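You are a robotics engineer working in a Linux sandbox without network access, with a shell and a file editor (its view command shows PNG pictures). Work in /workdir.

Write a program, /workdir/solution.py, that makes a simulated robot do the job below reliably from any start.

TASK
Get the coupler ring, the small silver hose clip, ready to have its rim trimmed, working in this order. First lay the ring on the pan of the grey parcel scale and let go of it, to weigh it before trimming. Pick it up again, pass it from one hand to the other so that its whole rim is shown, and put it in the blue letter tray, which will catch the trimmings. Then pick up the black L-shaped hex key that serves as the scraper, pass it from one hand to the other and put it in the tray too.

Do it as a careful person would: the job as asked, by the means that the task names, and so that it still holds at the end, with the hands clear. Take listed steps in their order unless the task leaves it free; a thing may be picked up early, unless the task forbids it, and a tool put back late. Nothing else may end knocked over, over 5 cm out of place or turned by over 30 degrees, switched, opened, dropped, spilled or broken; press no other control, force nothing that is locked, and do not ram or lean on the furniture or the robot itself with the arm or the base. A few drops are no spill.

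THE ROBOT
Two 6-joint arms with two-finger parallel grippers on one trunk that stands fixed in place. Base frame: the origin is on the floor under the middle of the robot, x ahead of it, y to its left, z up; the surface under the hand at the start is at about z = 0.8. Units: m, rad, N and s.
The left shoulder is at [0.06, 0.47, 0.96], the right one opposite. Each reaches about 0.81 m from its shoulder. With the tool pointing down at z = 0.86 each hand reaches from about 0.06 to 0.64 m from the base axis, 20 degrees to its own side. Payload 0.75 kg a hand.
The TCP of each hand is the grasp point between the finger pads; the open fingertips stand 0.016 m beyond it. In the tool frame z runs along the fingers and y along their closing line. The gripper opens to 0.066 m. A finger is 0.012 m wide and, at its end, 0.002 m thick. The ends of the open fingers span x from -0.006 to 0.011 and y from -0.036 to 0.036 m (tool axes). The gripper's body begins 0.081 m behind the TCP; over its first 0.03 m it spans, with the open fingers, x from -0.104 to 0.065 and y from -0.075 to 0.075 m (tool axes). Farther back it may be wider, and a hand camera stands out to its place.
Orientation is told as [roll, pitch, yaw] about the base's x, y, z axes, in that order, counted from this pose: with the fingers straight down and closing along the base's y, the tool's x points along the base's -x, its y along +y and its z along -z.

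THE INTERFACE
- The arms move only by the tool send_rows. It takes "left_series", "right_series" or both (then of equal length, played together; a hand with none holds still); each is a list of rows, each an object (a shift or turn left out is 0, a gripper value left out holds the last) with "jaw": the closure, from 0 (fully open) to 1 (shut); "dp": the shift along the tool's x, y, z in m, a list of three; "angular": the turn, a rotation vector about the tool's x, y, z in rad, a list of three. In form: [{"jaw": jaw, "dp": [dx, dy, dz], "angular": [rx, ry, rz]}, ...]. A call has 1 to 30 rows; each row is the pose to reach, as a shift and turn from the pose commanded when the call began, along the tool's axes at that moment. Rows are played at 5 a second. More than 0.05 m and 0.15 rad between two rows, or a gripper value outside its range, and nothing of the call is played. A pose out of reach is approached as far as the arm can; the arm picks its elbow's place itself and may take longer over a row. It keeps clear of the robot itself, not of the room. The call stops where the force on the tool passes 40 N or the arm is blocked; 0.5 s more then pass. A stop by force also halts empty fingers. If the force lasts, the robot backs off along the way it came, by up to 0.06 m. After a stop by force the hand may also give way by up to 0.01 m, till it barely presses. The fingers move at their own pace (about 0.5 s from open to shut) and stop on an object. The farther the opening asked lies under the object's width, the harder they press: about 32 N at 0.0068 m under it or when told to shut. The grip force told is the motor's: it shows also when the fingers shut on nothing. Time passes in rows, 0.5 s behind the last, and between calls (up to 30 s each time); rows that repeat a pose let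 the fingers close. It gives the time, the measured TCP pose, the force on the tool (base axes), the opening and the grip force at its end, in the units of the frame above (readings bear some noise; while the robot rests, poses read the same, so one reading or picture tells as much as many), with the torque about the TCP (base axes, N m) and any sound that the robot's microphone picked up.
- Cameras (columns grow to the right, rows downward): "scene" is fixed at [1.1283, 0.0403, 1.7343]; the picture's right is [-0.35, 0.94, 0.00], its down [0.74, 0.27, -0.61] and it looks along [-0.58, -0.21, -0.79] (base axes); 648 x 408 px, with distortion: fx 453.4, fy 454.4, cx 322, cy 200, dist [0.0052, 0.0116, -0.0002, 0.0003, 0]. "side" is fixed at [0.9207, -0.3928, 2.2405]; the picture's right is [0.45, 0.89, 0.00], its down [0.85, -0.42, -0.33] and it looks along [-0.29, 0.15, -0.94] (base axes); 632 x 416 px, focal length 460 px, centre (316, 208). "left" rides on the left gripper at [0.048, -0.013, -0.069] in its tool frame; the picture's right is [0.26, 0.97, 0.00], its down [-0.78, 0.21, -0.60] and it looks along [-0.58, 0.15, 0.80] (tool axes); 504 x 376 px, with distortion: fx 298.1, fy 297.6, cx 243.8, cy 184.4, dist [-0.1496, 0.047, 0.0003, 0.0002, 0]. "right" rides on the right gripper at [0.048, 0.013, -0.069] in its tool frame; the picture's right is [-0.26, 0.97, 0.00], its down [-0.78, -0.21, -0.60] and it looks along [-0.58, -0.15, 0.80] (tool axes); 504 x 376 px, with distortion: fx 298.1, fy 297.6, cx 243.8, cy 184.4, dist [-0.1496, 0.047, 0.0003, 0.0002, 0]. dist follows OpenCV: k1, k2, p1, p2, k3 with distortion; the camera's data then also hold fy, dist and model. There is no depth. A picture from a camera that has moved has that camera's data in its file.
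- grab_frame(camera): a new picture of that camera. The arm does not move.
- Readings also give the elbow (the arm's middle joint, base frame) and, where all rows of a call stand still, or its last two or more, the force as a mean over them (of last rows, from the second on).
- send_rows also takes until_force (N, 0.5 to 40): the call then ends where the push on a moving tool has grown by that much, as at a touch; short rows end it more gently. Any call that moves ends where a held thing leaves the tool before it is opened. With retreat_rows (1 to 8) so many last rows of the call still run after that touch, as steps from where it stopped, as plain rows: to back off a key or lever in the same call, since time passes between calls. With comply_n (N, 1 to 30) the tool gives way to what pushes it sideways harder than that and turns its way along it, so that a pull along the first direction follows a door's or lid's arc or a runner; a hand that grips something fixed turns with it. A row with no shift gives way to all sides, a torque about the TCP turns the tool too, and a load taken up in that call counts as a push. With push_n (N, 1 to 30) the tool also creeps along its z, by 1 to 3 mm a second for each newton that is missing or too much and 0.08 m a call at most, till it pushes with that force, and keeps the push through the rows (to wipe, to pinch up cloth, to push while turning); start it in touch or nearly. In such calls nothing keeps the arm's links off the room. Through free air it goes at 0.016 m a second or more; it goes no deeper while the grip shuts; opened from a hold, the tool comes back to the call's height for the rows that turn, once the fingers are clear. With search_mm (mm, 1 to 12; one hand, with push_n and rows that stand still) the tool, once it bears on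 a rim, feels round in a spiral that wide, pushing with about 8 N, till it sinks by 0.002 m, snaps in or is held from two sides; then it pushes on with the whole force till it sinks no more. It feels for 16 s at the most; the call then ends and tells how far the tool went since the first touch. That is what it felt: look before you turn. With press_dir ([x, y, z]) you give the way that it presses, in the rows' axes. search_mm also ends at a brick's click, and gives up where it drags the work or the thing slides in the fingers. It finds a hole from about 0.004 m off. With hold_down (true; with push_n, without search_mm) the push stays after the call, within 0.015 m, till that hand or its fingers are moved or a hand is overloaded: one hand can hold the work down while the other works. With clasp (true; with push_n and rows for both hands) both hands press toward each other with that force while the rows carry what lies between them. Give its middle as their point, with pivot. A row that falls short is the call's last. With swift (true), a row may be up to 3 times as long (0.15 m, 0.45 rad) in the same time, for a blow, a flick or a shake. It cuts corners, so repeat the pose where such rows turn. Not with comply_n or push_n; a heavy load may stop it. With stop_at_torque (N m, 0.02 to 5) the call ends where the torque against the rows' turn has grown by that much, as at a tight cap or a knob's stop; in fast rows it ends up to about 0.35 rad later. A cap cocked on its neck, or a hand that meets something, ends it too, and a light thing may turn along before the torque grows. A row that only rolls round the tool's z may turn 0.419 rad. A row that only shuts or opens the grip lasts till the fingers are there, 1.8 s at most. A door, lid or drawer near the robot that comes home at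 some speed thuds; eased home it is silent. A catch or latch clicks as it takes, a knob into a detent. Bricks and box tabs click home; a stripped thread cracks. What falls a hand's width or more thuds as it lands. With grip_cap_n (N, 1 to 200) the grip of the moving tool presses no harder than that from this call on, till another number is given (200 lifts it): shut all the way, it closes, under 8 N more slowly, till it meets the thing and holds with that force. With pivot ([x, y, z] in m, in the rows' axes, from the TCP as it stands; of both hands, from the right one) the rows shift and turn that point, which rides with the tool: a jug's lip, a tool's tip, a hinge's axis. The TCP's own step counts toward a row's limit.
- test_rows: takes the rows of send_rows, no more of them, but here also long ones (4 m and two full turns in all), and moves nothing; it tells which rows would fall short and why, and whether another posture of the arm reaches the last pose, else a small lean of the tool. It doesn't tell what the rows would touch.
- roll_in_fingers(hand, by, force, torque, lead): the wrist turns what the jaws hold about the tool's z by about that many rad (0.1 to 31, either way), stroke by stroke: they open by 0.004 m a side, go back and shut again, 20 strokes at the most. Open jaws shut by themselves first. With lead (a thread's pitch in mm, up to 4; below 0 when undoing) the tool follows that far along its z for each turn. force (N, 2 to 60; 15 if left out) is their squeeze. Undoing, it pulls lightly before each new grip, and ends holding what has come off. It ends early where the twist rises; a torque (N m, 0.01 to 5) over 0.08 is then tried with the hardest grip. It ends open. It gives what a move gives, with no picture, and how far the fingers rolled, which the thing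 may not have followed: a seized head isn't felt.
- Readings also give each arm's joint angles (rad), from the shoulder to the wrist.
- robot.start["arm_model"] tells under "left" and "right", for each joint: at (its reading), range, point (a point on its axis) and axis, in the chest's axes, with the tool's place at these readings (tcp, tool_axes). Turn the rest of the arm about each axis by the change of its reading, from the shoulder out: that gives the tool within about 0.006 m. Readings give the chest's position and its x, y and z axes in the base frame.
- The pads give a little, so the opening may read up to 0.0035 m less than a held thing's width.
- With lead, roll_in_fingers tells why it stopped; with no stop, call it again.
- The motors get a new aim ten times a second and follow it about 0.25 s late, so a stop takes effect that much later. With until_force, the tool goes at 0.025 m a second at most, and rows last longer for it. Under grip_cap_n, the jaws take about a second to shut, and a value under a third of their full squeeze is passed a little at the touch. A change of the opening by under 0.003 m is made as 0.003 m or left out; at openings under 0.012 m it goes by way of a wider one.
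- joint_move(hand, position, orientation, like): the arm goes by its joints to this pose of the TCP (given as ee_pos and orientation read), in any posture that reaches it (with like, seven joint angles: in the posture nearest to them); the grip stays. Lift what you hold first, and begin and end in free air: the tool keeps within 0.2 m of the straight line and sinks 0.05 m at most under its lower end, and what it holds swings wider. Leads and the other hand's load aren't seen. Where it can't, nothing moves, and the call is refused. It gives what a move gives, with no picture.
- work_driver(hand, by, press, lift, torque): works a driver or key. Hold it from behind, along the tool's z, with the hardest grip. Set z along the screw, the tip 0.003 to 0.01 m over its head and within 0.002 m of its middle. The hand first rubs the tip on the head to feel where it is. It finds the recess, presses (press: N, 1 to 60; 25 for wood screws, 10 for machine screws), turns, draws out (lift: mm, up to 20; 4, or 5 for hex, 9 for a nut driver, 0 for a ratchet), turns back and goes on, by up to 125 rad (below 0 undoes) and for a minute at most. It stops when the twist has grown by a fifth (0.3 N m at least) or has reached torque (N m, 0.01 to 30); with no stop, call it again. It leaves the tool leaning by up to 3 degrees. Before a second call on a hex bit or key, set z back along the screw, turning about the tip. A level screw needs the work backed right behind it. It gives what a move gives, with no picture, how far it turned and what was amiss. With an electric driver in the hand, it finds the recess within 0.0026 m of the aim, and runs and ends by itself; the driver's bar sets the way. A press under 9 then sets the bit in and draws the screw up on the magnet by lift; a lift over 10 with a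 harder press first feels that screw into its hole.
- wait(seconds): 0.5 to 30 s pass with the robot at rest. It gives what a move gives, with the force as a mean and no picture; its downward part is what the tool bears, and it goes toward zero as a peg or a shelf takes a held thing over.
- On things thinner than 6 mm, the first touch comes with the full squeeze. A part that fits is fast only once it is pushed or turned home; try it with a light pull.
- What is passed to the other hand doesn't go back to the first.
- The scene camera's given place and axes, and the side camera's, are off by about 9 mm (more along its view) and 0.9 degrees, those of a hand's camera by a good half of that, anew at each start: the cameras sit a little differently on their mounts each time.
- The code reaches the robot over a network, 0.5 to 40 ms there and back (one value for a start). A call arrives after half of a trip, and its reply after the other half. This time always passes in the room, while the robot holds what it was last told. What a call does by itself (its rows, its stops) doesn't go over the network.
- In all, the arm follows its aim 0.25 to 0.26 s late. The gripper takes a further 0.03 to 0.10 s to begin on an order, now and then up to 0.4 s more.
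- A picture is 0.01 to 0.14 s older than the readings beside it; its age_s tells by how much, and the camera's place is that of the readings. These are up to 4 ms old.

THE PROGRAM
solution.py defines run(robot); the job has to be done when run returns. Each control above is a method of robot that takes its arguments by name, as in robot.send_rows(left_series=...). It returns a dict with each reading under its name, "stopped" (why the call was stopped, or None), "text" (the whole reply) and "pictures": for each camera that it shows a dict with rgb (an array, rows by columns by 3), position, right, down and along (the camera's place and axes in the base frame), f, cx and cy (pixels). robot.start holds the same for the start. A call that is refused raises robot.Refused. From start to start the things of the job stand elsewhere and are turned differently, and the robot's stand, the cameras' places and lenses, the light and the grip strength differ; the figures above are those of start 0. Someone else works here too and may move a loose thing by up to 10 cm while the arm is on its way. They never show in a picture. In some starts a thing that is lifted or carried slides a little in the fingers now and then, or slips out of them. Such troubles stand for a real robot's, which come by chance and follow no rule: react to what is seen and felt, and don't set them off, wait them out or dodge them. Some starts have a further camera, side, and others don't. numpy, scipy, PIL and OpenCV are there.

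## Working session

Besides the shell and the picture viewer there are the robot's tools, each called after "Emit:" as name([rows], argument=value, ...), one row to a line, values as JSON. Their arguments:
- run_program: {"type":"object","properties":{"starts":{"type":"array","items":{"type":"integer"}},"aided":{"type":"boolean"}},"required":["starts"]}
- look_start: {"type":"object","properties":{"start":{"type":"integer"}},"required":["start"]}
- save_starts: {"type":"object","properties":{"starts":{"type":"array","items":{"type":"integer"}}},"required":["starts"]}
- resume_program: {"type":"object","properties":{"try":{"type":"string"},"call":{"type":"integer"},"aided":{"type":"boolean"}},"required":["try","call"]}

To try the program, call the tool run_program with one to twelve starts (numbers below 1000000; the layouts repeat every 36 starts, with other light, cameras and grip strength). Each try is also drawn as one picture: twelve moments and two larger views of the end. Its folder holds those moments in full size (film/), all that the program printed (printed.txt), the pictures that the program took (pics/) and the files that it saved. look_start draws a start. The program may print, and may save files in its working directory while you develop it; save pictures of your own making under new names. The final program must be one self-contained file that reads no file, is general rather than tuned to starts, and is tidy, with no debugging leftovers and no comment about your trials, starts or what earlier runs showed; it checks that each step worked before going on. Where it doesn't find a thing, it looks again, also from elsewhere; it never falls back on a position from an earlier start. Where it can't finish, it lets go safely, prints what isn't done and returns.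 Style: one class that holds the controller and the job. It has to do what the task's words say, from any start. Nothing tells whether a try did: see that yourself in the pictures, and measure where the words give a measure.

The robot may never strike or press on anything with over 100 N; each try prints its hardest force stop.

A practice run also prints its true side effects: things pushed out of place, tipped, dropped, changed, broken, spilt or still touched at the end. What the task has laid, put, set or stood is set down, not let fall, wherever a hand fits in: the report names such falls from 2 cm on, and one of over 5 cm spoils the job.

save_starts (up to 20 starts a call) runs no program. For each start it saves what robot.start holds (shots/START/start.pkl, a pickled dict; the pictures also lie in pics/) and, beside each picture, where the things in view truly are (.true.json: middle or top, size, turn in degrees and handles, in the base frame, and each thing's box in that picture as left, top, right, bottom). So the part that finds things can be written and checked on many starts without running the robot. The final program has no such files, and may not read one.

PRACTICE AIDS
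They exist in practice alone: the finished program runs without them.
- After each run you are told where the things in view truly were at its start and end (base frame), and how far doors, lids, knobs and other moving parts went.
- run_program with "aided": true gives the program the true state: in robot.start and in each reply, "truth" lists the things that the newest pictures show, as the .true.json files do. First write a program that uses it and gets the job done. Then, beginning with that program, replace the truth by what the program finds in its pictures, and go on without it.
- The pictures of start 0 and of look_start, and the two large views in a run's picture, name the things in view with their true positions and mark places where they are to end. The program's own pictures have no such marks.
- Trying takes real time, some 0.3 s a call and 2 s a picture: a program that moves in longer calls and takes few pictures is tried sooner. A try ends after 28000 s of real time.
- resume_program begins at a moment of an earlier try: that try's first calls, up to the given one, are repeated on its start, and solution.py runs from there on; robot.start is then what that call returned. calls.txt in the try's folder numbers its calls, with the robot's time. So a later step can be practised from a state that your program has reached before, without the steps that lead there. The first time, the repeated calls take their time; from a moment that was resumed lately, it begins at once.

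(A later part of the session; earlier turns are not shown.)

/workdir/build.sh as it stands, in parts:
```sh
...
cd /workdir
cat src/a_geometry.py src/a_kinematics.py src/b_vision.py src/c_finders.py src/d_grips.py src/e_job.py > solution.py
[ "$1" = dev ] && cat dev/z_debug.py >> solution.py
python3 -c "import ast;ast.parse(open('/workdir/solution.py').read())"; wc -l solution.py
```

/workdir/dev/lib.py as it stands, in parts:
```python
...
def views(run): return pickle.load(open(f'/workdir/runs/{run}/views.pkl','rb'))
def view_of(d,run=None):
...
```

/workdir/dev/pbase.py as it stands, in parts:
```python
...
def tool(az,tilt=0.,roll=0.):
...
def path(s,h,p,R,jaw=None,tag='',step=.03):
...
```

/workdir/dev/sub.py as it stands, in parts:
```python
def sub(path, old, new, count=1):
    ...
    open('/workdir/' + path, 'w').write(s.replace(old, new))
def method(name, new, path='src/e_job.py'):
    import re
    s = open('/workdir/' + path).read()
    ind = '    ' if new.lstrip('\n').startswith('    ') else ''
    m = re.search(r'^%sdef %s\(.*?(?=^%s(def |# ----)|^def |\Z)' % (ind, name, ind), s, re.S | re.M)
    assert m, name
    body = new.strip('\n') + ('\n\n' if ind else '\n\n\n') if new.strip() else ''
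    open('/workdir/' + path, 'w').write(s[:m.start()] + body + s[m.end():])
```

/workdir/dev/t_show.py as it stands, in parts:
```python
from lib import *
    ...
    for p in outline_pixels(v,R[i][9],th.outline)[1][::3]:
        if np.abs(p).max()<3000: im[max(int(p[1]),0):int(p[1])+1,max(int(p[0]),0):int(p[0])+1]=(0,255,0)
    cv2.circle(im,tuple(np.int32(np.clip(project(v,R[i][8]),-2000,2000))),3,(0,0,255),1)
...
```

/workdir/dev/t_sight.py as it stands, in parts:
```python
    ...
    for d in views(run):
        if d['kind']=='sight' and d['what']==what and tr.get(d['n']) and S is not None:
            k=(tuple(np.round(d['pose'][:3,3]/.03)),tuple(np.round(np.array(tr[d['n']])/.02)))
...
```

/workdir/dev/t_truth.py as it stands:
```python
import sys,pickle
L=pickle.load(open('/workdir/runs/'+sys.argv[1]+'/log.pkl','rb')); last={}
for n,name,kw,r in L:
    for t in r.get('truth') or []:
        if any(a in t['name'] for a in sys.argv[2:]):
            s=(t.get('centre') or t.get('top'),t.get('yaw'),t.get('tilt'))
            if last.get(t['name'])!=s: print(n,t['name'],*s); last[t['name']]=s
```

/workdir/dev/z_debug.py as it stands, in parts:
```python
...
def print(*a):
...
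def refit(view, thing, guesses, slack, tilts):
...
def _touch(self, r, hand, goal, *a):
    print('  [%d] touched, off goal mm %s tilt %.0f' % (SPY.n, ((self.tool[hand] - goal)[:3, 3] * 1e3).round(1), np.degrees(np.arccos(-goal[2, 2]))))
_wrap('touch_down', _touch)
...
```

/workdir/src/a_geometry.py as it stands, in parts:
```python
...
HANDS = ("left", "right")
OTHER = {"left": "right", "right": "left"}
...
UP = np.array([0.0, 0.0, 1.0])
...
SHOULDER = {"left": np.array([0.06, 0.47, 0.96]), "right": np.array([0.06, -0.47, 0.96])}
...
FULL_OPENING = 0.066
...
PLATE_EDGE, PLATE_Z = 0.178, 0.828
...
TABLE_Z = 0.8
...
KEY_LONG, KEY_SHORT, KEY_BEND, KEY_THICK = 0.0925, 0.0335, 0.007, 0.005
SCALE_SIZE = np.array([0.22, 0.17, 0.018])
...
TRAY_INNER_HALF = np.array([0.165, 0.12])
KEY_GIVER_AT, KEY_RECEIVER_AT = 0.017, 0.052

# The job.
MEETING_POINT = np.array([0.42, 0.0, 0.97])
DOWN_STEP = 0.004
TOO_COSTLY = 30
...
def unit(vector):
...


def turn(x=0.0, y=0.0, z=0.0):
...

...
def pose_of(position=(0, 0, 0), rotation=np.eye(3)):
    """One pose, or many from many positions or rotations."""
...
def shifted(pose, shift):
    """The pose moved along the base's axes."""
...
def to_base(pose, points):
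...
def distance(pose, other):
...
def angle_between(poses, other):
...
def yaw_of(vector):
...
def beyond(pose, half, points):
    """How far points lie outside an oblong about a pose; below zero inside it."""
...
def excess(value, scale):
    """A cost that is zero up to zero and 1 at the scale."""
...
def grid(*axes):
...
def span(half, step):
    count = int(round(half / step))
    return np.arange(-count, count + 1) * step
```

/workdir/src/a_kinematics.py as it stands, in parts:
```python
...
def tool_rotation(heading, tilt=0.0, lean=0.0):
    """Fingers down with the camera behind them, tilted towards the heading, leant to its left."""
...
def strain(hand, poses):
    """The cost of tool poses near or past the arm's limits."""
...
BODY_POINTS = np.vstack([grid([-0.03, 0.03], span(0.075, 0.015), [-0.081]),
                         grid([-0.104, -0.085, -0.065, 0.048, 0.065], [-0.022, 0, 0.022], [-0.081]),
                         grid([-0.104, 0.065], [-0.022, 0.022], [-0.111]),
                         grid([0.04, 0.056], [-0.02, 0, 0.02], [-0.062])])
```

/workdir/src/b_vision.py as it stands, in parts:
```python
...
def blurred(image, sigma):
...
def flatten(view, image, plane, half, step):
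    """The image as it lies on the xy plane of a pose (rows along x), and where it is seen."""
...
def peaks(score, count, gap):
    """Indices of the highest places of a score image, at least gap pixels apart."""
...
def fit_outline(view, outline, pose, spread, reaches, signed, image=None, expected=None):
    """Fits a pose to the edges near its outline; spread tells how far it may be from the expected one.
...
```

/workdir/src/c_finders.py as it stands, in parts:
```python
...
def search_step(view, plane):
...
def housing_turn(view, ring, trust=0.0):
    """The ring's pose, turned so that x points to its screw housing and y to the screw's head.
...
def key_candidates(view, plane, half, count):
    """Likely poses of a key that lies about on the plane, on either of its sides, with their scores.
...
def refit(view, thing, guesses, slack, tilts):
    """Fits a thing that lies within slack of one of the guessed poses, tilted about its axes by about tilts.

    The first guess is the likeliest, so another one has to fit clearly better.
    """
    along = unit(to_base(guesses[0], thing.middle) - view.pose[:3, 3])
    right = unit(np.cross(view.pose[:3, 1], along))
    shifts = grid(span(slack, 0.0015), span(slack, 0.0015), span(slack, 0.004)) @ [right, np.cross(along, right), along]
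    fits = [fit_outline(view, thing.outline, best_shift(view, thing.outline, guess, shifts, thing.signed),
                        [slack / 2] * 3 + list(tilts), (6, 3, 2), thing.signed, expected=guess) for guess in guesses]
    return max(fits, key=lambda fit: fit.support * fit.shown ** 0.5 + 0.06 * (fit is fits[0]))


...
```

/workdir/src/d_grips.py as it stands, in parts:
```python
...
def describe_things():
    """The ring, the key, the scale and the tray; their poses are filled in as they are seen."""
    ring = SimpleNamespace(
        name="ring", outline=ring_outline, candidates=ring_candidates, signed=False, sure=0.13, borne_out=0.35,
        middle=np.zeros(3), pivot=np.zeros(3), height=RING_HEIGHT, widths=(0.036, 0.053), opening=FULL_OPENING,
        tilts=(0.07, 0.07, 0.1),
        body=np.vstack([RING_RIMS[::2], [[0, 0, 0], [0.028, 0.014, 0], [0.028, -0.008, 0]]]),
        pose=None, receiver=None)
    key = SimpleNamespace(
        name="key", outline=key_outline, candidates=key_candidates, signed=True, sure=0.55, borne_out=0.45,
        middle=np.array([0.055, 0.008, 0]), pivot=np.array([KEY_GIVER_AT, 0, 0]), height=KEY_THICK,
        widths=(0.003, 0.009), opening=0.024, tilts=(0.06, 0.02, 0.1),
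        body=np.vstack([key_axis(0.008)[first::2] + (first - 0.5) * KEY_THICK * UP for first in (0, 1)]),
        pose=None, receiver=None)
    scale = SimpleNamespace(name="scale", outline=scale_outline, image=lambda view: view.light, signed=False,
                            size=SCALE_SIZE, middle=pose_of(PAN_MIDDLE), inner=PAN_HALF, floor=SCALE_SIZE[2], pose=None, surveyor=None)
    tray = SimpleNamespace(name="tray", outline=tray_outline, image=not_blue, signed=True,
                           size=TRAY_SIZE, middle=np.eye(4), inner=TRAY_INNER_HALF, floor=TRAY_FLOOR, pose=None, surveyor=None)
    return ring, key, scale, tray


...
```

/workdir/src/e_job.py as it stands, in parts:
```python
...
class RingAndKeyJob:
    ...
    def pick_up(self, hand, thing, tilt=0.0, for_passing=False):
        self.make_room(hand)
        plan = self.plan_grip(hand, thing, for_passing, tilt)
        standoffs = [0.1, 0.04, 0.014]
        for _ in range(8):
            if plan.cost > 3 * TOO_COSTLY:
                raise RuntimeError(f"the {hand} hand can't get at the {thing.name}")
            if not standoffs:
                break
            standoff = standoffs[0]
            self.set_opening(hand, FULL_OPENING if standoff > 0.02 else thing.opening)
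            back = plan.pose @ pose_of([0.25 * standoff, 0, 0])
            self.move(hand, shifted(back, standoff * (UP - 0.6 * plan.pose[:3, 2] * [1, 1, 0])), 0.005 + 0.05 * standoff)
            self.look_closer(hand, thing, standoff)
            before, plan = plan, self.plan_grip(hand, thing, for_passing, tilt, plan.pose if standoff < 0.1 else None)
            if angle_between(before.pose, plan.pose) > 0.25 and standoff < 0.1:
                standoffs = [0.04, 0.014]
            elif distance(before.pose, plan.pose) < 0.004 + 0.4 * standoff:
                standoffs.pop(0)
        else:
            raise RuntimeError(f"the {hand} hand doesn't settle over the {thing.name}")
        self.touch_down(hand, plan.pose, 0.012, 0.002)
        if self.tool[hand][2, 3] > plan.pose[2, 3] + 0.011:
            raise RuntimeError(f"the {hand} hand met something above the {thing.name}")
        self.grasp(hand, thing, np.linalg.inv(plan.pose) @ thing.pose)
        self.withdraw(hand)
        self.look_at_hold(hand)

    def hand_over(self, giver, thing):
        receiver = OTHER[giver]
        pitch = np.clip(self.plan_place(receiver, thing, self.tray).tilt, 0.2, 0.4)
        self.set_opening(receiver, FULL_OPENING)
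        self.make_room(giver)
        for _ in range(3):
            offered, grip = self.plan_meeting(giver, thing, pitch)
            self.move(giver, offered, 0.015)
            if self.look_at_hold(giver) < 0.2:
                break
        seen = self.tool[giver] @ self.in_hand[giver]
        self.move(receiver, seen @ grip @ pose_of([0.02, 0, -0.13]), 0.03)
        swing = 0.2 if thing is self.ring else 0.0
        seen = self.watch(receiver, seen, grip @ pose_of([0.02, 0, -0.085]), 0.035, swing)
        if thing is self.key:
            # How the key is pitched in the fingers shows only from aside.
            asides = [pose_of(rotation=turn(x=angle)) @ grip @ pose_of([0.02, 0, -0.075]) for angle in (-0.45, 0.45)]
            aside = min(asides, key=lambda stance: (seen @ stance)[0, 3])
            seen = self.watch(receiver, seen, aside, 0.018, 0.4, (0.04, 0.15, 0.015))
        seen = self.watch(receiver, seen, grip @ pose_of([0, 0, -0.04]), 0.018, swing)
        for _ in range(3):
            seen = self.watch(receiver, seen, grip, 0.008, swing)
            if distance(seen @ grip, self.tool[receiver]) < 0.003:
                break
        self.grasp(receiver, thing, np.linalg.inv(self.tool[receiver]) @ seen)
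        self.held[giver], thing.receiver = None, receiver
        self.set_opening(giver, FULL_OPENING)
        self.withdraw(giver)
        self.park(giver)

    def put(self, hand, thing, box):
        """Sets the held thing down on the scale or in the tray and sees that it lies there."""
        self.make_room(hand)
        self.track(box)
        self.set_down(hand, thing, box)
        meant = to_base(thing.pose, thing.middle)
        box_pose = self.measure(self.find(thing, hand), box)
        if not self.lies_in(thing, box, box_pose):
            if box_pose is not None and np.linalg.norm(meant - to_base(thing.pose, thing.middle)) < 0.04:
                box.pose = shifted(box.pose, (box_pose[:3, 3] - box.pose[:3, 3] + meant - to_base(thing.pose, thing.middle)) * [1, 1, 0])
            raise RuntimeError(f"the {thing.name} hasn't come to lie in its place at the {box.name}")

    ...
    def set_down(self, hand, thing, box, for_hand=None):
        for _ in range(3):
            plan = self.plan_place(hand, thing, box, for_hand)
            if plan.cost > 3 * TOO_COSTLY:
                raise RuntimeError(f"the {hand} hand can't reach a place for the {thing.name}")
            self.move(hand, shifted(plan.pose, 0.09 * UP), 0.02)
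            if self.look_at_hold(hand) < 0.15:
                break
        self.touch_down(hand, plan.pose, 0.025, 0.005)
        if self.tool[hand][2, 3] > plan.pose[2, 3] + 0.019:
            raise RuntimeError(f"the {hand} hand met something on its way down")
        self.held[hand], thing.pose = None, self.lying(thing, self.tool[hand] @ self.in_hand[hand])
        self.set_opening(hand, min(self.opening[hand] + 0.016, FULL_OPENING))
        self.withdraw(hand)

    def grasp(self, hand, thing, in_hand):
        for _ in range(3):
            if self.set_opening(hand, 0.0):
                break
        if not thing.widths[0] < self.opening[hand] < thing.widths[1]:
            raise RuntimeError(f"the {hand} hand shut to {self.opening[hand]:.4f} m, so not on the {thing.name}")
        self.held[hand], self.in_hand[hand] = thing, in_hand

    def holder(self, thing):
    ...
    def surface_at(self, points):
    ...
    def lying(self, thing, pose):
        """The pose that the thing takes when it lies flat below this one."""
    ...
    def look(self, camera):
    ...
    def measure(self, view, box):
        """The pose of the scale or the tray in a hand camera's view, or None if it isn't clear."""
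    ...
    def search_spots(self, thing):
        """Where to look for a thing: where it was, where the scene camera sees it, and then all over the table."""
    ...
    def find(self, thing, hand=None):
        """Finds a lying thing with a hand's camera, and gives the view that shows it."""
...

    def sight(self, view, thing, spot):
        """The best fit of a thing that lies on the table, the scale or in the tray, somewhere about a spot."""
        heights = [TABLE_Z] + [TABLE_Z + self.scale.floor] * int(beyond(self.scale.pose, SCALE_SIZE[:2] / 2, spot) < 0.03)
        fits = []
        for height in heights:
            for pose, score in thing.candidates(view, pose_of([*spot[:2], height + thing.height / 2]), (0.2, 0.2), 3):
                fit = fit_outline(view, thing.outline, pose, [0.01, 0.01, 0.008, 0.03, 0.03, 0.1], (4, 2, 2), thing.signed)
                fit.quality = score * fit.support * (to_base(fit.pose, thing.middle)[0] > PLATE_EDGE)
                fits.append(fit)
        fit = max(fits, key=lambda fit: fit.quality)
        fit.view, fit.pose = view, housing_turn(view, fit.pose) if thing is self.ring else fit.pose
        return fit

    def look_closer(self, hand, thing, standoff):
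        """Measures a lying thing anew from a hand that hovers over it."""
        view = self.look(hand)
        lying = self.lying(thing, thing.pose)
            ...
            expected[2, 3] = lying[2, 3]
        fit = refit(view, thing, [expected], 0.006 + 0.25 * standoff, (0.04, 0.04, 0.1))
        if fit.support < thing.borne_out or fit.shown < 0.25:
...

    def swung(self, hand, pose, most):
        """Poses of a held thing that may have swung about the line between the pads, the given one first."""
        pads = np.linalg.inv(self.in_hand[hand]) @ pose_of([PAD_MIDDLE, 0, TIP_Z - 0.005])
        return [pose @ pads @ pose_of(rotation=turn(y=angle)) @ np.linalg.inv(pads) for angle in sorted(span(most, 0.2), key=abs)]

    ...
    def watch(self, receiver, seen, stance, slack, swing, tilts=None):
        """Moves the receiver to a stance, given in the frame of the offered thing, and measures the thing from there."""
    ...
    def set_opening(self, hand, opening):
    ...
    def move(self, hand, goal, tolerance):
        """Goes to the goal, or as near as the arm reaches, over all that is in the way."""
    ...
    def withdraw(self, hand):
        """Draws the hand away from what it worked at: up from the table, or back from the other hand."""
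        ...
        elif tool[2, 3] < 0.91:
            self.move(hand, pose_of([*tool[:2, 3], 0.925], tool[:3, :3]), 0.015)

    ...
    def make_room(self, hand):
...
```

View /workdir/v/a.png

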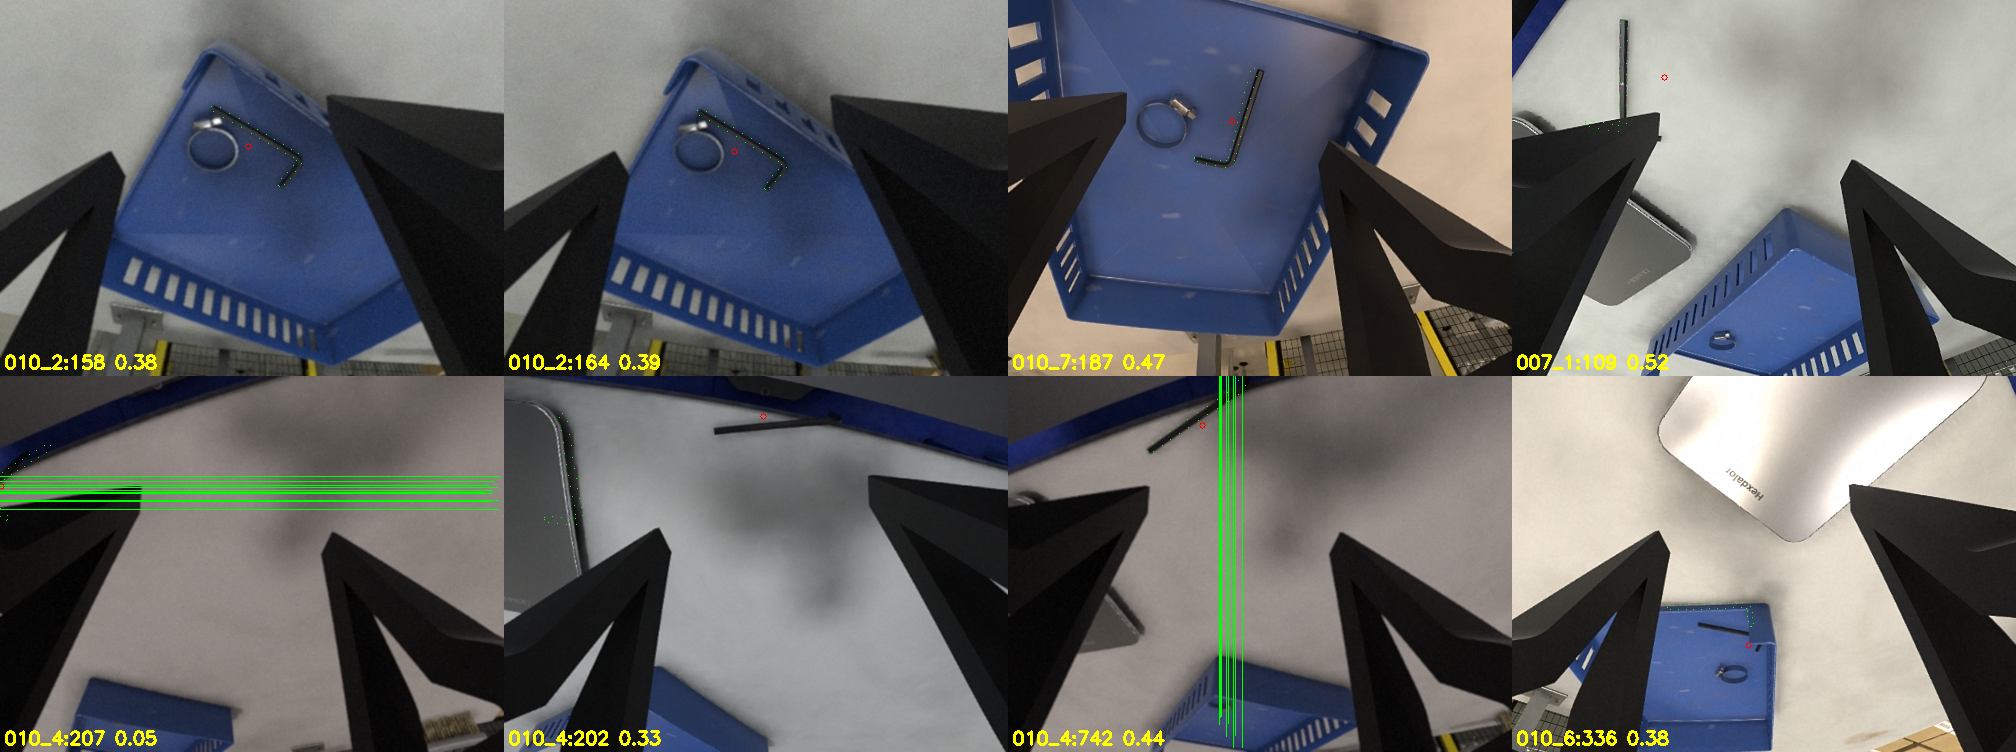

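```bash
cd /workdir && cat dev/t_find.py && cat > /tmp/e2.py <<'E'
import sys; sys.path.insert(0,'/workdir/dev')
from sub import sub, method
method('key_candidates','''def key_candidates(view, plane, half, count):
    """Likely poses of a key that lies about on the plane, on either of its sides, with their scores.

    A key is a black line that stops at its ends; parts of it may be lost against a dark ground.
    """
    step = max(search_step(view, plane), 0.001)
    flat, seen, points = flatten(view, view.rgb.max(2), plane, np.add(half, 0.09), step)
    flat = blurred(flat, 0.6)
    disc = cv2.getStructuringElement(cv2.MORPH_ELLIPSE, (int(0.006 / step) * 2 + 1,) * 2)
    around = cv2.morphologyEx(flat, cv2.MORPH_CLOSE, disc)
    ground = np.percentile(flat[seen > 0], 75) + 1 if seen.any() else 255
    line = np.clip(3.3 * (1 - flat / (around + 1)) - 0.5, 0, 1) * np.clip(5 * around / ground - 1.2, 0, 1) * seen
    bare = (1 - line) * np.clip(5 * flat / ground - 1.8, 0, 1) * seen
    maybe = np.maximum(cv2.dilate(line, np.ones((3, 3))), 0.3 * (1 - seen))
    order = np.argsort(-np.where(beyond(plane, half, points) < 0, line, -1), axis=None)
    seeds = order[:np.clip((line > 0.3).sum(), 100, 12000)]
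    middle = np.array([KEY_LONG / 2, 0, 0])
    evidence, gaps = line - bare, np.array([0.007, 0.012, 0.017])

    def mean_at(image, frame, xs, ys):
        offsets = np.int32(np.round((grid(xs, ys, [0.0]) - middle) @ frame.T / step))
        return image.take(seeds[:, None] + offsets[:, 0] * image.shape[1] + offsets[:, 1], mode="clip").mean(1)

    frames = [turn(z=yaw) @ turn(x=flip) for yaw, flip in product(np.radians(np.arange(0, 360, 3)), (0, np.pi))]
    along, scores = np.linspace(0.002, KEY_LONG - 0.004, 14), []
    for frame in frames:
        score = (0.72 * mean_at(evidence, frame, along, [0.0])
                 + 0.28 * mean_at(evidence, frame, [KEY_LONG], np.linspace(0.01, KEY_SHORT - 0.002, 5))
                 - mean_at(line, frame, along[:-2:2], [-0.009, 0.009]))
        for xs, ys in ((-gaps, [0.0]), (KEY_LONG + gaps, [0.0]), ([KEY_LONG], KEY_SHORT + gaps)):
            score = score * (1 - 0.8 * mean_at(maybe, frame, xs, ys))
        scores.append(score)
    best, which = np.full(flat.shape, -1.0), np.zeros(flat.shape, int)
    best.flat[seeds], which.flat[seeds] = np.max(scores, 0), np.argmax(scores, 0)
    return [(pose_of(points[at], plane[:3, :3] @ frames[which[at]]) @ pose_of(-middle), max(best[at], 0.0))
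            for at in peaks(best, count, 0.02 / step)]
''','src/c_finders.py')
E
python3 /tmp/e2.py && time python3 dev/t_sight.py key
```

```text
exec(open('/workdir/dev/lib.py').read())
what=sys.argv[1];cam=sys.argv[2]
def tpose(what,T):
    if what=='ring':
        t=T['hose clip'];return pose_of(t['centre'],turn(z=np.radians(t['yaw']-90)))@pose_of([-.0035,0,0])
    if what=='key':
        t=T['hex key'];return pose_of(t['centre'],turn(z=np.radians(t['yaw'])))@pose_of([-.0475,-.0155,0])
    if what=='scale':
        t=T['parcel scale'];return pose_of(t['centre'][:2]+[.8],turn(z=np.radians(t['yaw']+90)))
    t=T['rack letter tray'];return pose_of(t['top'][:2]+[.8],turn(z=np.radians(t['yaw']+90)))
ims=[];mounts=pickle.load(open('dev/mounts.pkl','rb'))
for i in range(36):
    s=start(i);v=make_view(s['pictures'][cam],mounts.get((i,cam)));G=tpose(what,truths(i));t0=time.time()
    if cam in HANDS:
        mask_fingers(v,tool_of(s,cam),.066)
    z={'ring':.806,'key':.8025,'scale':.812,'tray':.83}[what]
    plane,half=(pose_of([.42,0,z]),(.28,.6)) if what!='tray' else (pose_of([.65,0,z]),(.42,.62))
    if cam in HANDS and what in('ring','key'):
        plane,half=pose_of(np.r_[G[:2,3],z]),(.17,.17)
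        if sample(v.free,project(v,to_base(G,[[.04*(what=='key'),0,0]])),0)[0]==0: continue
    ol=globals()[what+'_outline']
    C,S=zip(*globals()[what+'_candidates'](v,plane,half,3))
    F=[fit_outline(v,ol,c,[.01,.01,.01 if cam in HANDS else .003,.03,.03,.1],(4,2,1.5) if what in('ring','key') else (8,4,2),what in('key','tray'),-100*blueness(v) if what=='tray' else None) for c in C]
    print('%d:'%i,'/'.join('%.0f %.2f %.2f'%(distance(f.pose,G)*1e3,sc,f.support) for f,sc in list(zip(F,S))[:2]),end=' | ')
    ims.append(draw(v,[(f.pose,ol,(0,255,0) if k==0 else (0,0,255)) for k,f in enumerate(F[:2])],1))
pickle.dump(ims,open('v/ims.pkl','wb'))
149 views
TRUE  ['010_0:237 0.00/0.26/0.10', '010_0:247 0.01/0.55/0.45', '010_6:307 0.09/0.69/0.50', '010_6:219 0.15/0.52/0.66', '010_4:191 0.16/0.66/0.52', '010_6:217 0.18/0.65/1.00', '010_0:299 0.19/0.56/1.00', '010_0:241 0.22/0.58/1.00', '010_2:167 0.23/0.69/0.67', '010_0:249 0.24/0.66/1.00', '010_4:212 0.25/0.80/0.66', '010_4:202 0.28/0.69/0.92', '010_0:231 0.29/0.61/1.00', '010_6:203 0.30/0.65/1.00', '010_6:221 0.31/0.65/0.90', '007_1:109 0.33/0.76/0.65', '010_4:742 0.33/0.85/0.76', '010_6:223 0.34/0.62/1.00', '010_6:336 0.37/0.65/1.00', '010_0:243 0.38/0.60/1.00', '009_6:123 0.55/0.84/0.86', '007_6:158 0.63/0.81/1.00']
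true quantiles [0.18 0.29 0.77 0.89]
FALSE ['010_4:240 0.38/0.78/0.77', '010_4:358 0.38/0.78/0.78', '010_4:432 0.32/0.65/0.87', '010_4:434 0.31/0.78/0.72', '010_6:243 0.29/0.59/0.99', '010_0:444 0.29/0.76/0.73', '010_0:275 0.28/0.69/0.97', '010_4:300 0.27/0.68/0.63', '010_0:259 0.26/0.73/0.78', '010_6:298 0.26/0.82/0.73', '010_6:412 0.25/0.77/0.76', '010_0:379 0.25/0.73/0.55']
MISSED ['010_0:245 0.03/0.47/1.00', '010_0:251 0.05/0.67/0.75', '010_0:253 0.00/0.00/0.00', '010_4:300 0.27/0.68/0.63', '010_6:225 0.21/0.51/0.80']
real	0m34.856s
user	1m2.430s
sys	0m1.355s
```

```bash
cd /workdir && sed -i 's/if np.abs(p).max()<3000: im\[max(int(p\[1\]),0):int(p\[1\])+1,max(int(p\[0\]),0):int(p\[0\])+1\]=(0,255,0)/if np.abs(p).max()<3000: cv2.circle(im,tuple(np.int32(p)),1,(0,255,0),-1)/' dev/t_show.py && python3 dev/t_show.py key 010_6:243 010_0:275 010_4:432 010_4:434 010_4:202 010_4:300 010_4:191 010_0:231
```

```text
(no output)
```

View /workdir/v/a.png

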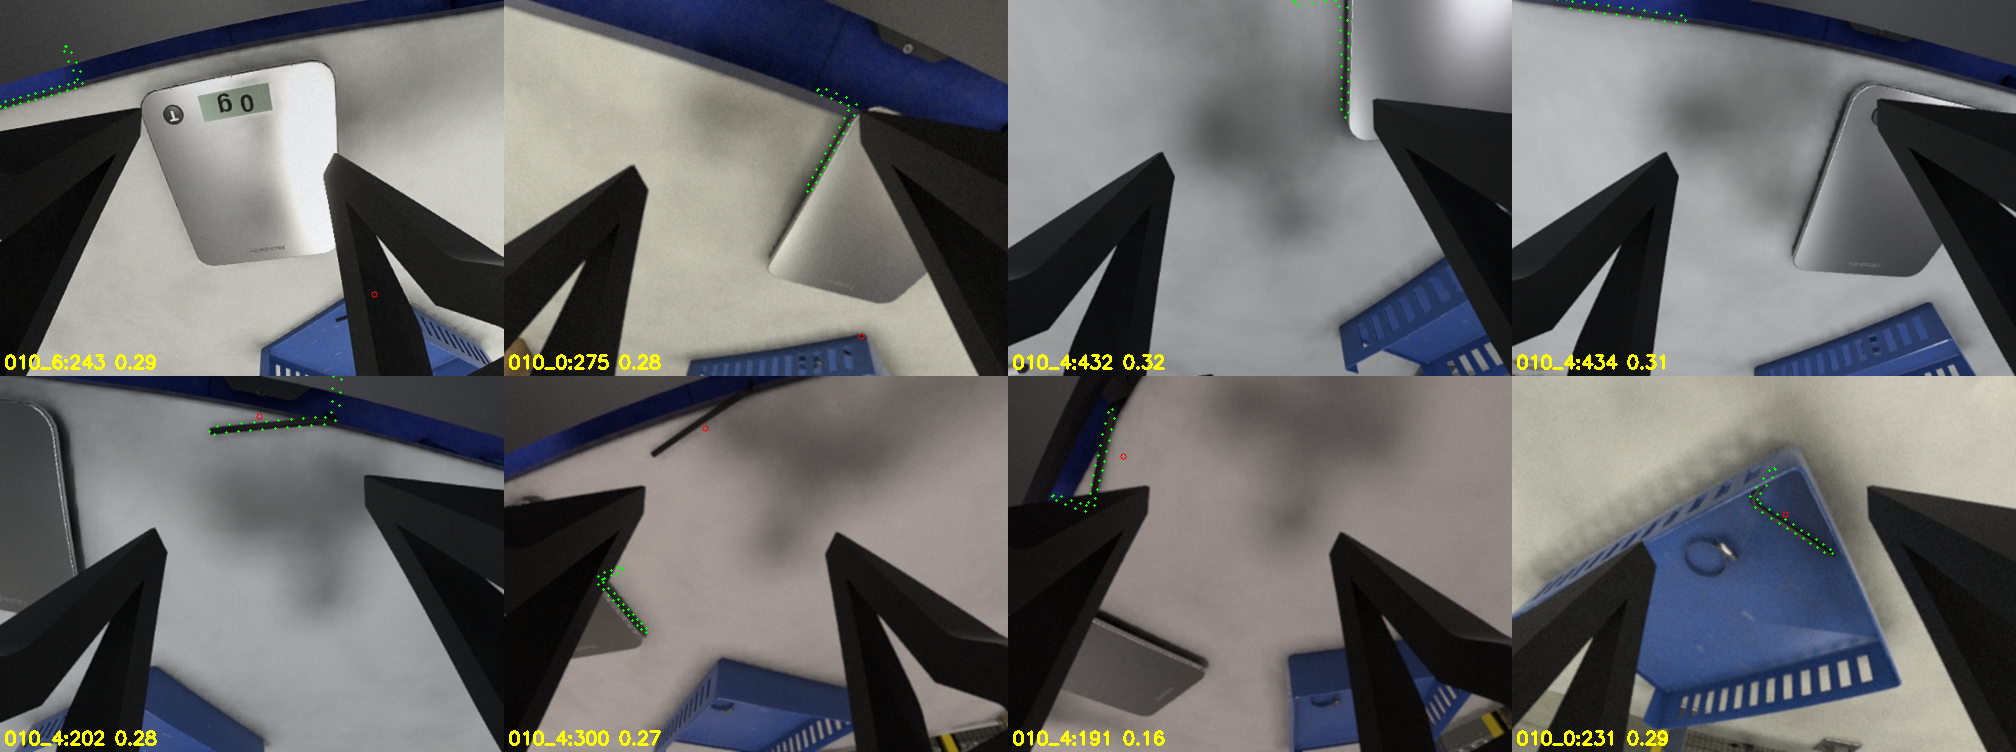

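```bash
cd /workdir && time python3 dev/t_sight.py ring; awk '/slipped/{f=1} f' runs/010_start4/dbg.txt | head -14 | cut -c1-140; grep -B7 -m1 slipped runs/010_start4/dbg.txt | cut -c1-140; python3 dev/t_truth.py 010_start4 clip | awk '$1>62 && $1<80'
```

```text
70 views
TRUE  ['010_0:100 0.12/0.34/1.00', '010_0:52 0.13/0.33/1.00', '010_6:13 0.16/0.50/1.00', '009_9:44 0.16/0.46/1.00', '007_6:159 0.16/0.52/1.00', '010_2:47 0.17/0.51/1.00', '010_4:110 0.17/0.54/1.00', '009_6:13 0.17/0.54/1.00', '007_6:103 0.17/0.54/1.00', '009_9:100 0.19/0.48/1.00', '010_3:12 0.19/0.59/1.00', '007_1:12 0.19/0.55/1.00', '007_6:13 0.20/0.60/1.00', '008_6:13 0.20/0.62/1.00', '007_0:45 0.21/0.54/1.00', '009_0:50 0.21/0.55/1.00', '009_9:162 0.21/0.52/1.00', '010_4:46 0.21/0.57/1.00', '007_1:46 0.21/0.62/1.00', '007_9:12 0.21/0.67/1.00', '007_9:58 0.21/0.51/1.00', '009_0:89 0.22/0.56/1.00']
true quantiles [0.17 0.21 0.27 0.37]
FALSE []
MISSED []
Trouble in passing the ring and putting it in the tray: the ring slipped out of the left hand
[69] t124 recover 
[71] t127 find ring
  [75] sight ring q 0.36 sup 0.70 shown 1.00 at [ 0.355 -0.241  0.821] off [ 49. -25.  -3.]
[75] t135 survey right tray
    box now [ 0.708 -0.108]
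[75] t135 pick_up right ring
  [78] look_closer ring sup 0.73 shown 1.00 moved [-5.2 -6.3 -4. ] rot [ 2. -2. -0.] hturn 4
  [80] look_closer ring sup 0.72 shown 1.00 moved [-3.3  0.4  1.3] rot [-0. -0. -0.] hturn -0
  [82] look_closer ring sup 0.70 shown 1.00 moved [-0.6  0.6  0.8] rot [-1. -1.  0.] hturn 0
  [88] touched, off goal mm [0.1 1.3 1.4] tilt nan
  [89] grasp w 0.0408 in hand [ 3.5 -0.  10.6]
  [91] look_at_hold ring sup 0.78 shown 0.77 moved [ 1.8 -0.4  0.9] rot [-4.  1.  0.] hturn -0
[91] t156 set_aside right ring left
[50] t96 pick_up left ring
  [54] look_closer ring sup 0.59 shown 1.00 moved [ 2.3 -5.  -4.2] rot [1. 0. 0.] hturn -4
  [56] look_closer ring sup 0.68 shown 1.00 moved [4.  1.  1.7] rot [ 3. -1. -0.] hturn 4
  [58] look_closer ring sup 0.70 shown 1.00 moved [-0.2  0.6  0.8] rot [ 3. -1. -0.] hturn -0
  [65] touched, off goal mm [ 2.9 -0.6  3.4] tilt 45
  [66] grasp w 0.0389 in hand [ 3.5 -0.  13. ]
   !! call 67 send_rows stopped in row 8 (left hand): the held thing left the tool; the commanded pose is now the measured one |  []
Trouble in passing the ring and putting it in the tray: the ring slipped out of the left hand
66 hose clip [0.297, -0.219, 0.825] -174.0 2
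67 hose clip [0.344, -0.249, 0.824] -135.0 0
real	0m15.641s
user	0m28.662s
sys	0m0.655s
```

```bash
cd /workdir && sed -i "s/d\['kind'\]=='sight' and d\['what'\]==what and/d['kind']=='sight' and/" dev/t_sight.py && time python3 dev/t_sight.py ring && python3 dev/t_show.py ring 010_0:100 010_0:52 010_6:13 009_9:44 $(python3 - <<'E'
import pickle
R,A=pickle.load(open('/tmp/sight.pkl','rb'))
print(*['%s:%d'%(r[0].replace('start',''),r[1]) for r in sorted((r for r in R if not r[2]),key=lambda r:-r[4])[:4]])
E
)
```

```text
217 views
TRUE  ['010_6:203 0.08/0.46/0.41', '010_0:100 0.12/0.34/1.00', '010_0:52 0.13/0.33/1.00', '010_0:247 0.13/0.50/0.84', '010_7:177 0.13/0.62/0.62', '009_9:160 0.14/0.52/0.78', '007_6:158 0.15/0.46/1.00', '010_0:239 0.15/0.47/1.00', '010_6:13 0.16/0.50/1.00', '009_9:44 0.16/0.46/1.00', '010_2:47 0.17/0.51/1.00', '010_4:110 0.17/0.54/1.00', '010_0:299 0.17/0.50/1.00', '009_6:13 0.17/0.54/1.00', '010_7:181 0.17/0.64/0.78', '007_6:103 0.17/0.54/1.00', '010_4:529 0.17/0.55/1.00', '010_4:222 0.18/0.53/1.00', '009_9:100 0.19/0.48/1.00', '010_3:12 0.19/0.59/1.00', '007_1:12 0.19/0.55/1.00', '010_4:307 0.19/0.55/1.00']
true quantiles [0.17 0.2  0.24 0.35]
FALSE ['010_0:245 0.17/0.49/1.00', '010_0:259 0.13/0.56/0.42', '010_0:313 0.13/0.53/0.40', '010_0:444 0.12/0.50/0.42', '010_0:251 0.12/0.35/1.00', '010_6:336 0.11/0.43/1.00', '010_0:278 0.10/0.37/1.00', '010_0:1007 0.09/0.29/1.00', '010_4:214 0.09/0.30/1.00', '010_0:391 0.09/0.33/1.00', '010_6:302 0.09/0.35/1.00', '010_6:307 0.08/0.44/0.70']
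MISSED ['010_0:237 0.04/0.19/1.00', '010_0:245 0.17/0.49/1.00', '010_0:512 0.04/0.25/1.00', '010_0:516 0.04/0.20/1.00', '010_4:242 0.06/0.26/1.00', '010_4:303 0.05/0.25/1.00', '010_6:219 0.06/0.22/1.00']
real	0m40.673s
user	1m17.894s
sys	0m1.068s
```

View /workdir/v/a.png

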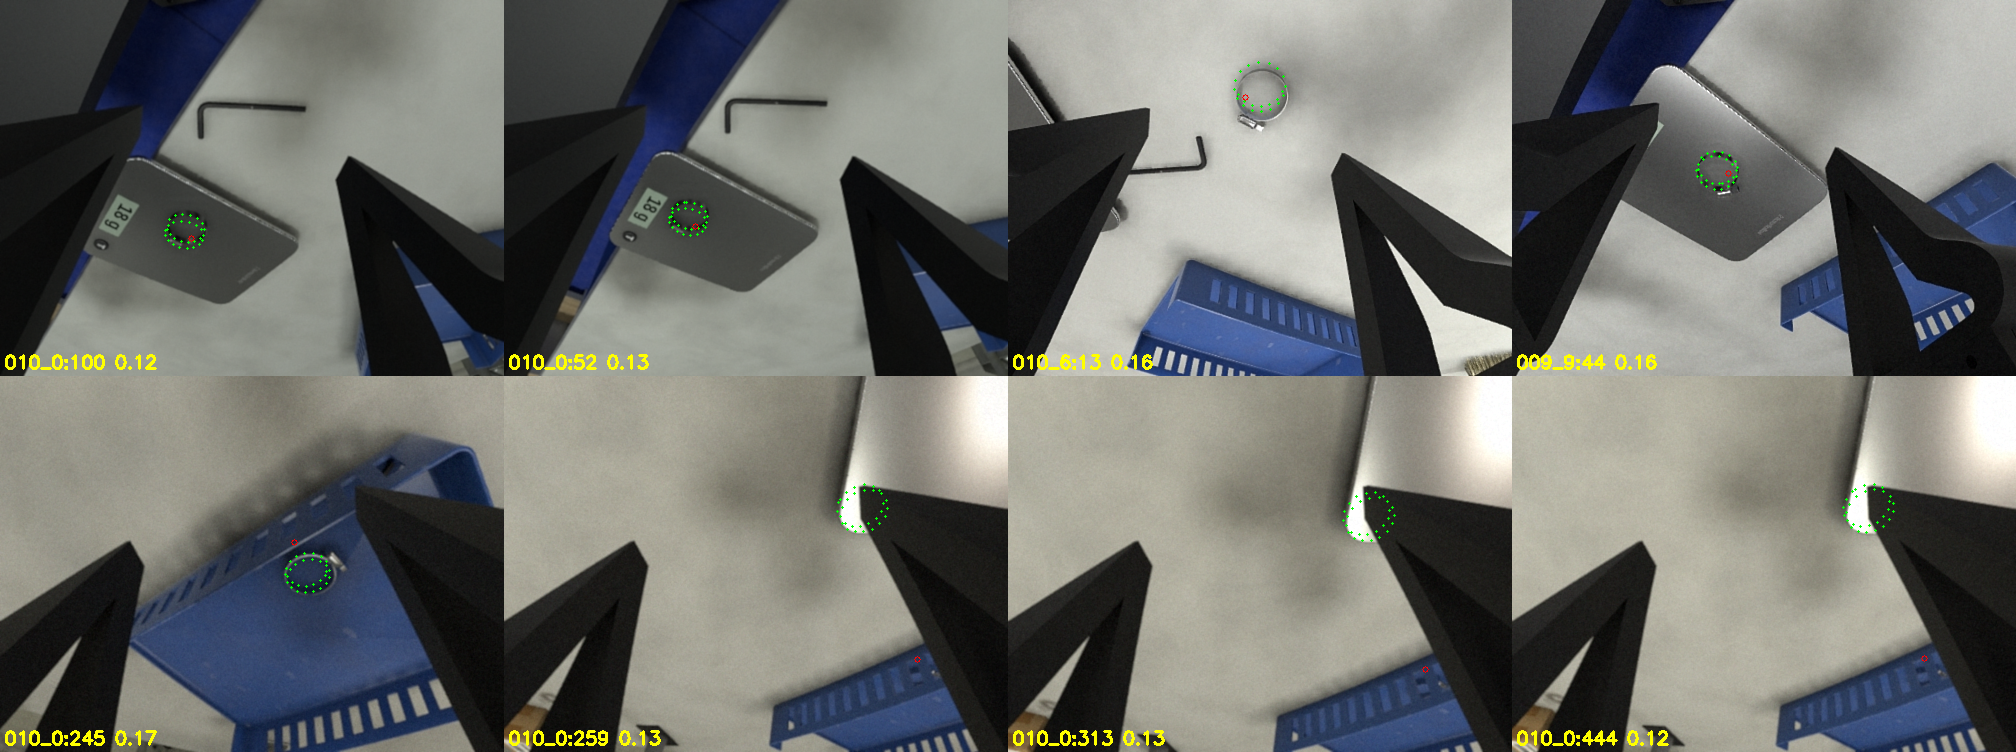

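```bash
cd /workdir && cat > /tmp/e3.py <<'E'
import sys; sys.path.insert(0,'/workdir/dev')
from sub import sub, method
P='src/e_job.py'
method('find','''    def find(self, thing):
        """Finds a lying thing with a hand's camera, and gives the view that shows it.

        A doubtful sight is checked from straight above, and is taken only if the whole search shows nothing better.
        """
        def near(place, others):
            return sum(np.linalg.norm((place - other)[:2]) < 0.05 for other in others)

        visited, doubtful = [], []
        for spot in self.search_spots(thing):
            for _ in range(2):
                visited.append(spot)
                fit = self.sight(self.look_down(spot), thing, spot)
                if fit.quality > thing.sure * (0.5 if thing.laid and near(fit.place, visited[:1]) else 1.0):
                    thing.pose = fit.pose
                    return fit.view
                if fit.quality > thing.sure / 3 and near(fit.place, [spot]):
                    doubtful.append(fit)
                if fit.quality < thing.sure / 5 or near(fit.place, visited):
                    break
                spot = fit.place
        if not doubtful:
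            raise RuntimeError(f"the {thing.name} isn't to be seen")
        fit = max(doubtful, key=lambda fit: fit.quality * 0.6 ** near(fit.place, thing.doubted))
        thing.pose, thing.laid = fit.pose, False
        thing.doubted.append(fit.place)
        return fit.view

    def look_down(self, spot):
        """A view from as straight above a spot as one of the hands' cameras gets."""
        spot, options = np.r_[spot[:2], self.surface_at(spot)], []
        in_tray = beyond(self.tray.pose, TRAY_INNER_HALF, spot) < 0
        for hand, (height, cost) in product(HANDS, ((0.24, 0), (0.31, 2))):
            heading, camera = yaw_of(spot - SHOULDER[hand]), self.camera_on_tool[hand][:3, 3]
            rotations = np.array([tool_rotation(heading + turned, tilt) for turned, tilt in grid(span(2.4, 0.3), span(0.75, 0.15))])
            eyes = spot - rotations @ [-0.37 * height, 0, height]
            poses = pose_of(eyes - rotations @ camera, rotations)
            costs = (cost + strain(hand, poses) + excess(np.linalg.norm(unit(eyes - spot)[:, :2], axis=1), 0.25)
                     + in_tray * excess(beyond(self.tray.pose, TRAY_INNER_HALF, eyes), 0.02)
                     + excess(0.16 - to_base(poses, BODY_POINTS)[..., 0].min(1), 0.02)
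                     + angle_between(poses, self.tool[hand]) + 5 * distance(self.tool[hand], pose_of(spot)))
            options.append((costs.min(), hand, poses[costs.argmin()]))
        _, hand, pose = min(options, key=lambda option: option[0])
        self.make_room(hand)
        self.withdraw(hand)
        self.set_opening(hand, FULL_OPENING)
        self.move(hand, pose, 0.03)
        return self.look(hand)
''')
method('sight','''    def sight(self, view, thing, spot):
        """The best fit of a thing that lies on the table, the scale or in the tray, somewhere about a spot."""
        heights = [TABLE_Z] + [TABLE_Z + self.scale.floor] * int(beyond(self.scale.pose, SCALE_SIZE[:2] / 2, spot) < 0.03)
        fits = []
        for height in heights:
            for pose, score in thing.candidates(view, pose_of([*spot[:2], height + thing.height / 2]), (0.2, 0.2), 3):
                fit = fit_outline(view, thing.outline, pose, [0.01, 0.01, 0.008, 0.03, 0.03, 0.1], (4, 2, 2), thing.signed)
                fit.view, fit.place = view, to_base(fit.pose, thing.middle)
                fit.quality = score * fit.support * fit.shown * (fit.place[0] > PLATE_EDGE - 0.015)
                fits.append(fit)
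        fit = max(fits, key=lambda fit: fit.quality)
        if thing is self.ring:
            fit.pose = housing_turn(view, fit.pose)
        return fit
''')
sub(P,'self.measure(self.find(thing, hand), box)','self.measure(self.find(thing), box)')
sub(P,'0.006 + 0.25 * standoff, (0.04','0.006 + 0.38 * standoff, (0.04')
sub(P,'''        self.held[hand], thing.pose = None, self.lying(thing, self.tool[hand] @ self.in_hand[hand])
        self.set_opening(hand, min(''','''        self.held[hand], thing.laid = None, True
        thing.pose = self.lying(thing, self.tool[hand] @ self.in_hand[hand])
        self.set_opening(hand, min(''')
sub(P,'''        self.held[hand], self.in_hand[hand] = thing, in_hand
''','''        self.held[hand], self.in_hand[hand], thing.laid, thing.roll = thing, in_hand, False, 0.0
''')
sub(P,'''        self.grasp(hand, thing, np.linalg.inv(plan.pose) @ thing.pose)
        self.withdraw(hand)
''','''        self.grasp(hand, thing, np.linalg.inv(plan.pose) @ thing.pose)
        if plan.pose[0, 3] < CARRY_X - 0.02:
            # Things are carried over the table and not along its edge.
            self.move(hand, shifted(plan.pose, 0.045 * UP), 0.015)
            self.move(hand, pose_of([CARRY_X, plan.pose[1, 3], CARRY_Z], plan.pose[:3, :3]), 0.02)
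        self.withdraw(hand)
''')
sub(P,'pose_of([*tool[:2, 3], 0.925], tool[:3, :3])','pose_of([*tool[:2, 3], CARRY_Z], tool[:3, :3])')
sub('src/a_geometry.py','DOWN_STEP =','CARRY_X, CARRY_Z = 0.37, 0.925\nDOWN_STEP =')
sub(P,'''        swing = 0.2 if thing is self.ring else 0.0
        seen = self.watch(receiver, seen, grip @ pose_of([0.02, 0, -0.085]), 0.035, swing)
''','''        swing, roll = (0.2, 0.0) if thing is self.ring else (0.0, KEY_ROLL)
        seen = self.watch(receiver, seen, grip @ pose_of([0.02, 0, -0.085]), 0.04, swing, 4 * roll)
''')
sub(P,'aside, 0.018, 0.4, (0.04, 0.15, 0.015))','aside, 0.018, 0.4, roll, (0.06, 0.15, 0.015))')
sub(P,'pose_of([0, 0, -0.04]), 0.018, swing)','pose_of([0, 0, -0.04]), 0.018, swing, roll)')
sub(P,'seen, grip, 0.008, swing)','seen, grip, 0.008, swing, 0.0)')
method('watch','''    def watch(self, receiver, seen, stance, slack, swing, roll, tilts=None):
        """Moves the receiver to a stance, given in the frame of the offered thing, and measures the thing from there.

        The thing may have swung about the pads and rolled about its x axis; the roll is kept apart from its pose.
        """
        giver = OTHER[receiver]
        thing = self.held[giver]
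        self.move(receiver, seen @ stance, 0.3 * slack)
        options = list(product(thing.roll + nearest_first(roll, KEY_ROLL), self.swung(giver, seen, swing)))
        guesses = [pose @ pose_of(rotation=turn(x=angle)) for angle, pose in options]
        fit = refit(self.look(receiver), thing, guesses, slack, tilts or thing.tilts)
        if fit.support < thing.borne_out:
            raise RuntimeError(f"the {receiver} hand doesn't see the {thing.name} in the other hand")
        thing.roll = options[fit.choice][0]
        return fit.pose @ pose_of(rotation=turn(x=-thing.roll))
''')
sub(P,'for angle in sorted(span(most, 0.2), key=abs)]','for angle in nearest_first(most, 0.2)]')
sub('src/a_geometry.py','''    return np.arange(-count, count + 1) * step
''','''    return np.arange(-count, count + 1) * step


def nearest_first(half, step):
    return np.array(sorted(span(half, step), key=abs))
''')
sub('src/a_geometry.py','KEY_GIVER_AT, KEY_RECEIVER_AT = 0.017, 0.052\n','KEY_GIVER_AT, KEY_RECEIVER_AT = 0.017, 0.052\nKEY_ROLL = np.pi / 6\n')
sub('src/c_finders.py','''    return max(fits, key=lambda fit: fit.support * fit.shown ** 0.5 + 0.06 * (fit is fits[0]))
''','''    choice = np.argmax([fit.support * fit.shown ** 0.5 + 0.06 * (fit is fits[0]) for fit in fits])
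    fits[choice].choice = choice
    return fits[choice]
''')
sub('src/d_grips.py','sure=0.13,','sure=0.15,')
sub('src/d_grips.py','sure=0.55,','sure=0.42,')
sub('src/d_grips.py','        pose=None, receiver=None)','        pose=None, receiver=None, laid=False, roll=0.0, doubted=[])',2)
sub('dev/z_debug.py',"np.degrees(np.arccos(-goal[2, 2]))","np.degrees(np.arccos(min(1, -goal[2, 2])))")
E
python3 /tmp/e3.py && ./build.sh dev && python3 dev/names.py | cut -c1-150 && cat > dev/t_roll.py <<'E'
from lib import *
ring,key,_,_=describe_things()
for run in ('010_start6','010_start0','009_start9','010_start2','010_start3','010_start7','007_start1'):
    for d in views(run):
        if d['kind']=='refit' and d['what']=='key' and d.get('slack',0)>=.034 and d['tool']['left'][2,2]>-.6 and d['tool']['right'][2,2]>-.6:
            v=view_of(d,run); t=time.time(); out=[]
            for a in nearest_first(4*KEY_ROLL,KEY_ROLL):
                f=refit(v,key,[d['expected']@pose_of(rotation=turn(x=a))],.04,key.tilts); out.append('%d:%.2f'%(round(np.degrees(a)),f.support*f.shown**.5))
            print(run,d['n'],*out,'%.0fs'%(time.time()-t))
E
python3 dev/t_roll.py
```

```text
1469 solution.py
undefined set()
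no such attr set() unused methods set()
unused set()
long lines 19
010_start6 134 0:0.55 -30:0.58 30:0.85 -60:0.64 60:0.55 -90:0.45 90:0.60 -120:0.51 120:0.52 7s
010_start6 149 0:0.58 -30:0.56 30:0.57 -60:0.62 60:0.58 -90:0.49 90:0.60 -120:0.53 120:0.56 8s
010_start6 168 0:0.54 -30:0.53 30:0.86 -60:0.60 60:0.58 -90:0.48 90:0.61 -120:0.55 120:0.55 7s
010_start0 201 0:0.74 -30:0.57 30:0.58 -60:0.56 60:0.59 -90:0.62 90:0.68 -120:0.52 120:0.46 7s
009_start9 128 0:0.65 -30:0.54 30:0.53 -60:0.51 60:0.52 -90:0.54 90:0.60 -120:0.51 120:0.44 7s
010_start2 132 0:0.89 -30:0.67 30:0.66 -60:0.65 60:0.61 -90:0.68 90:0.82 -120:0.55 120:0.55 7s
010_start3 135 0:0.82 -30:0.70 30:0.61 -60:0.66 60:0.62 -90:0.66 90:0.79 -120:0.60 120:0.60 8s
010_start7 139 0:0.71 -30:0.60 30:0.53 -60:0.56 60:0.50 -90:0.44 90:0.60 -120:0.44 120:0.49 8s
```

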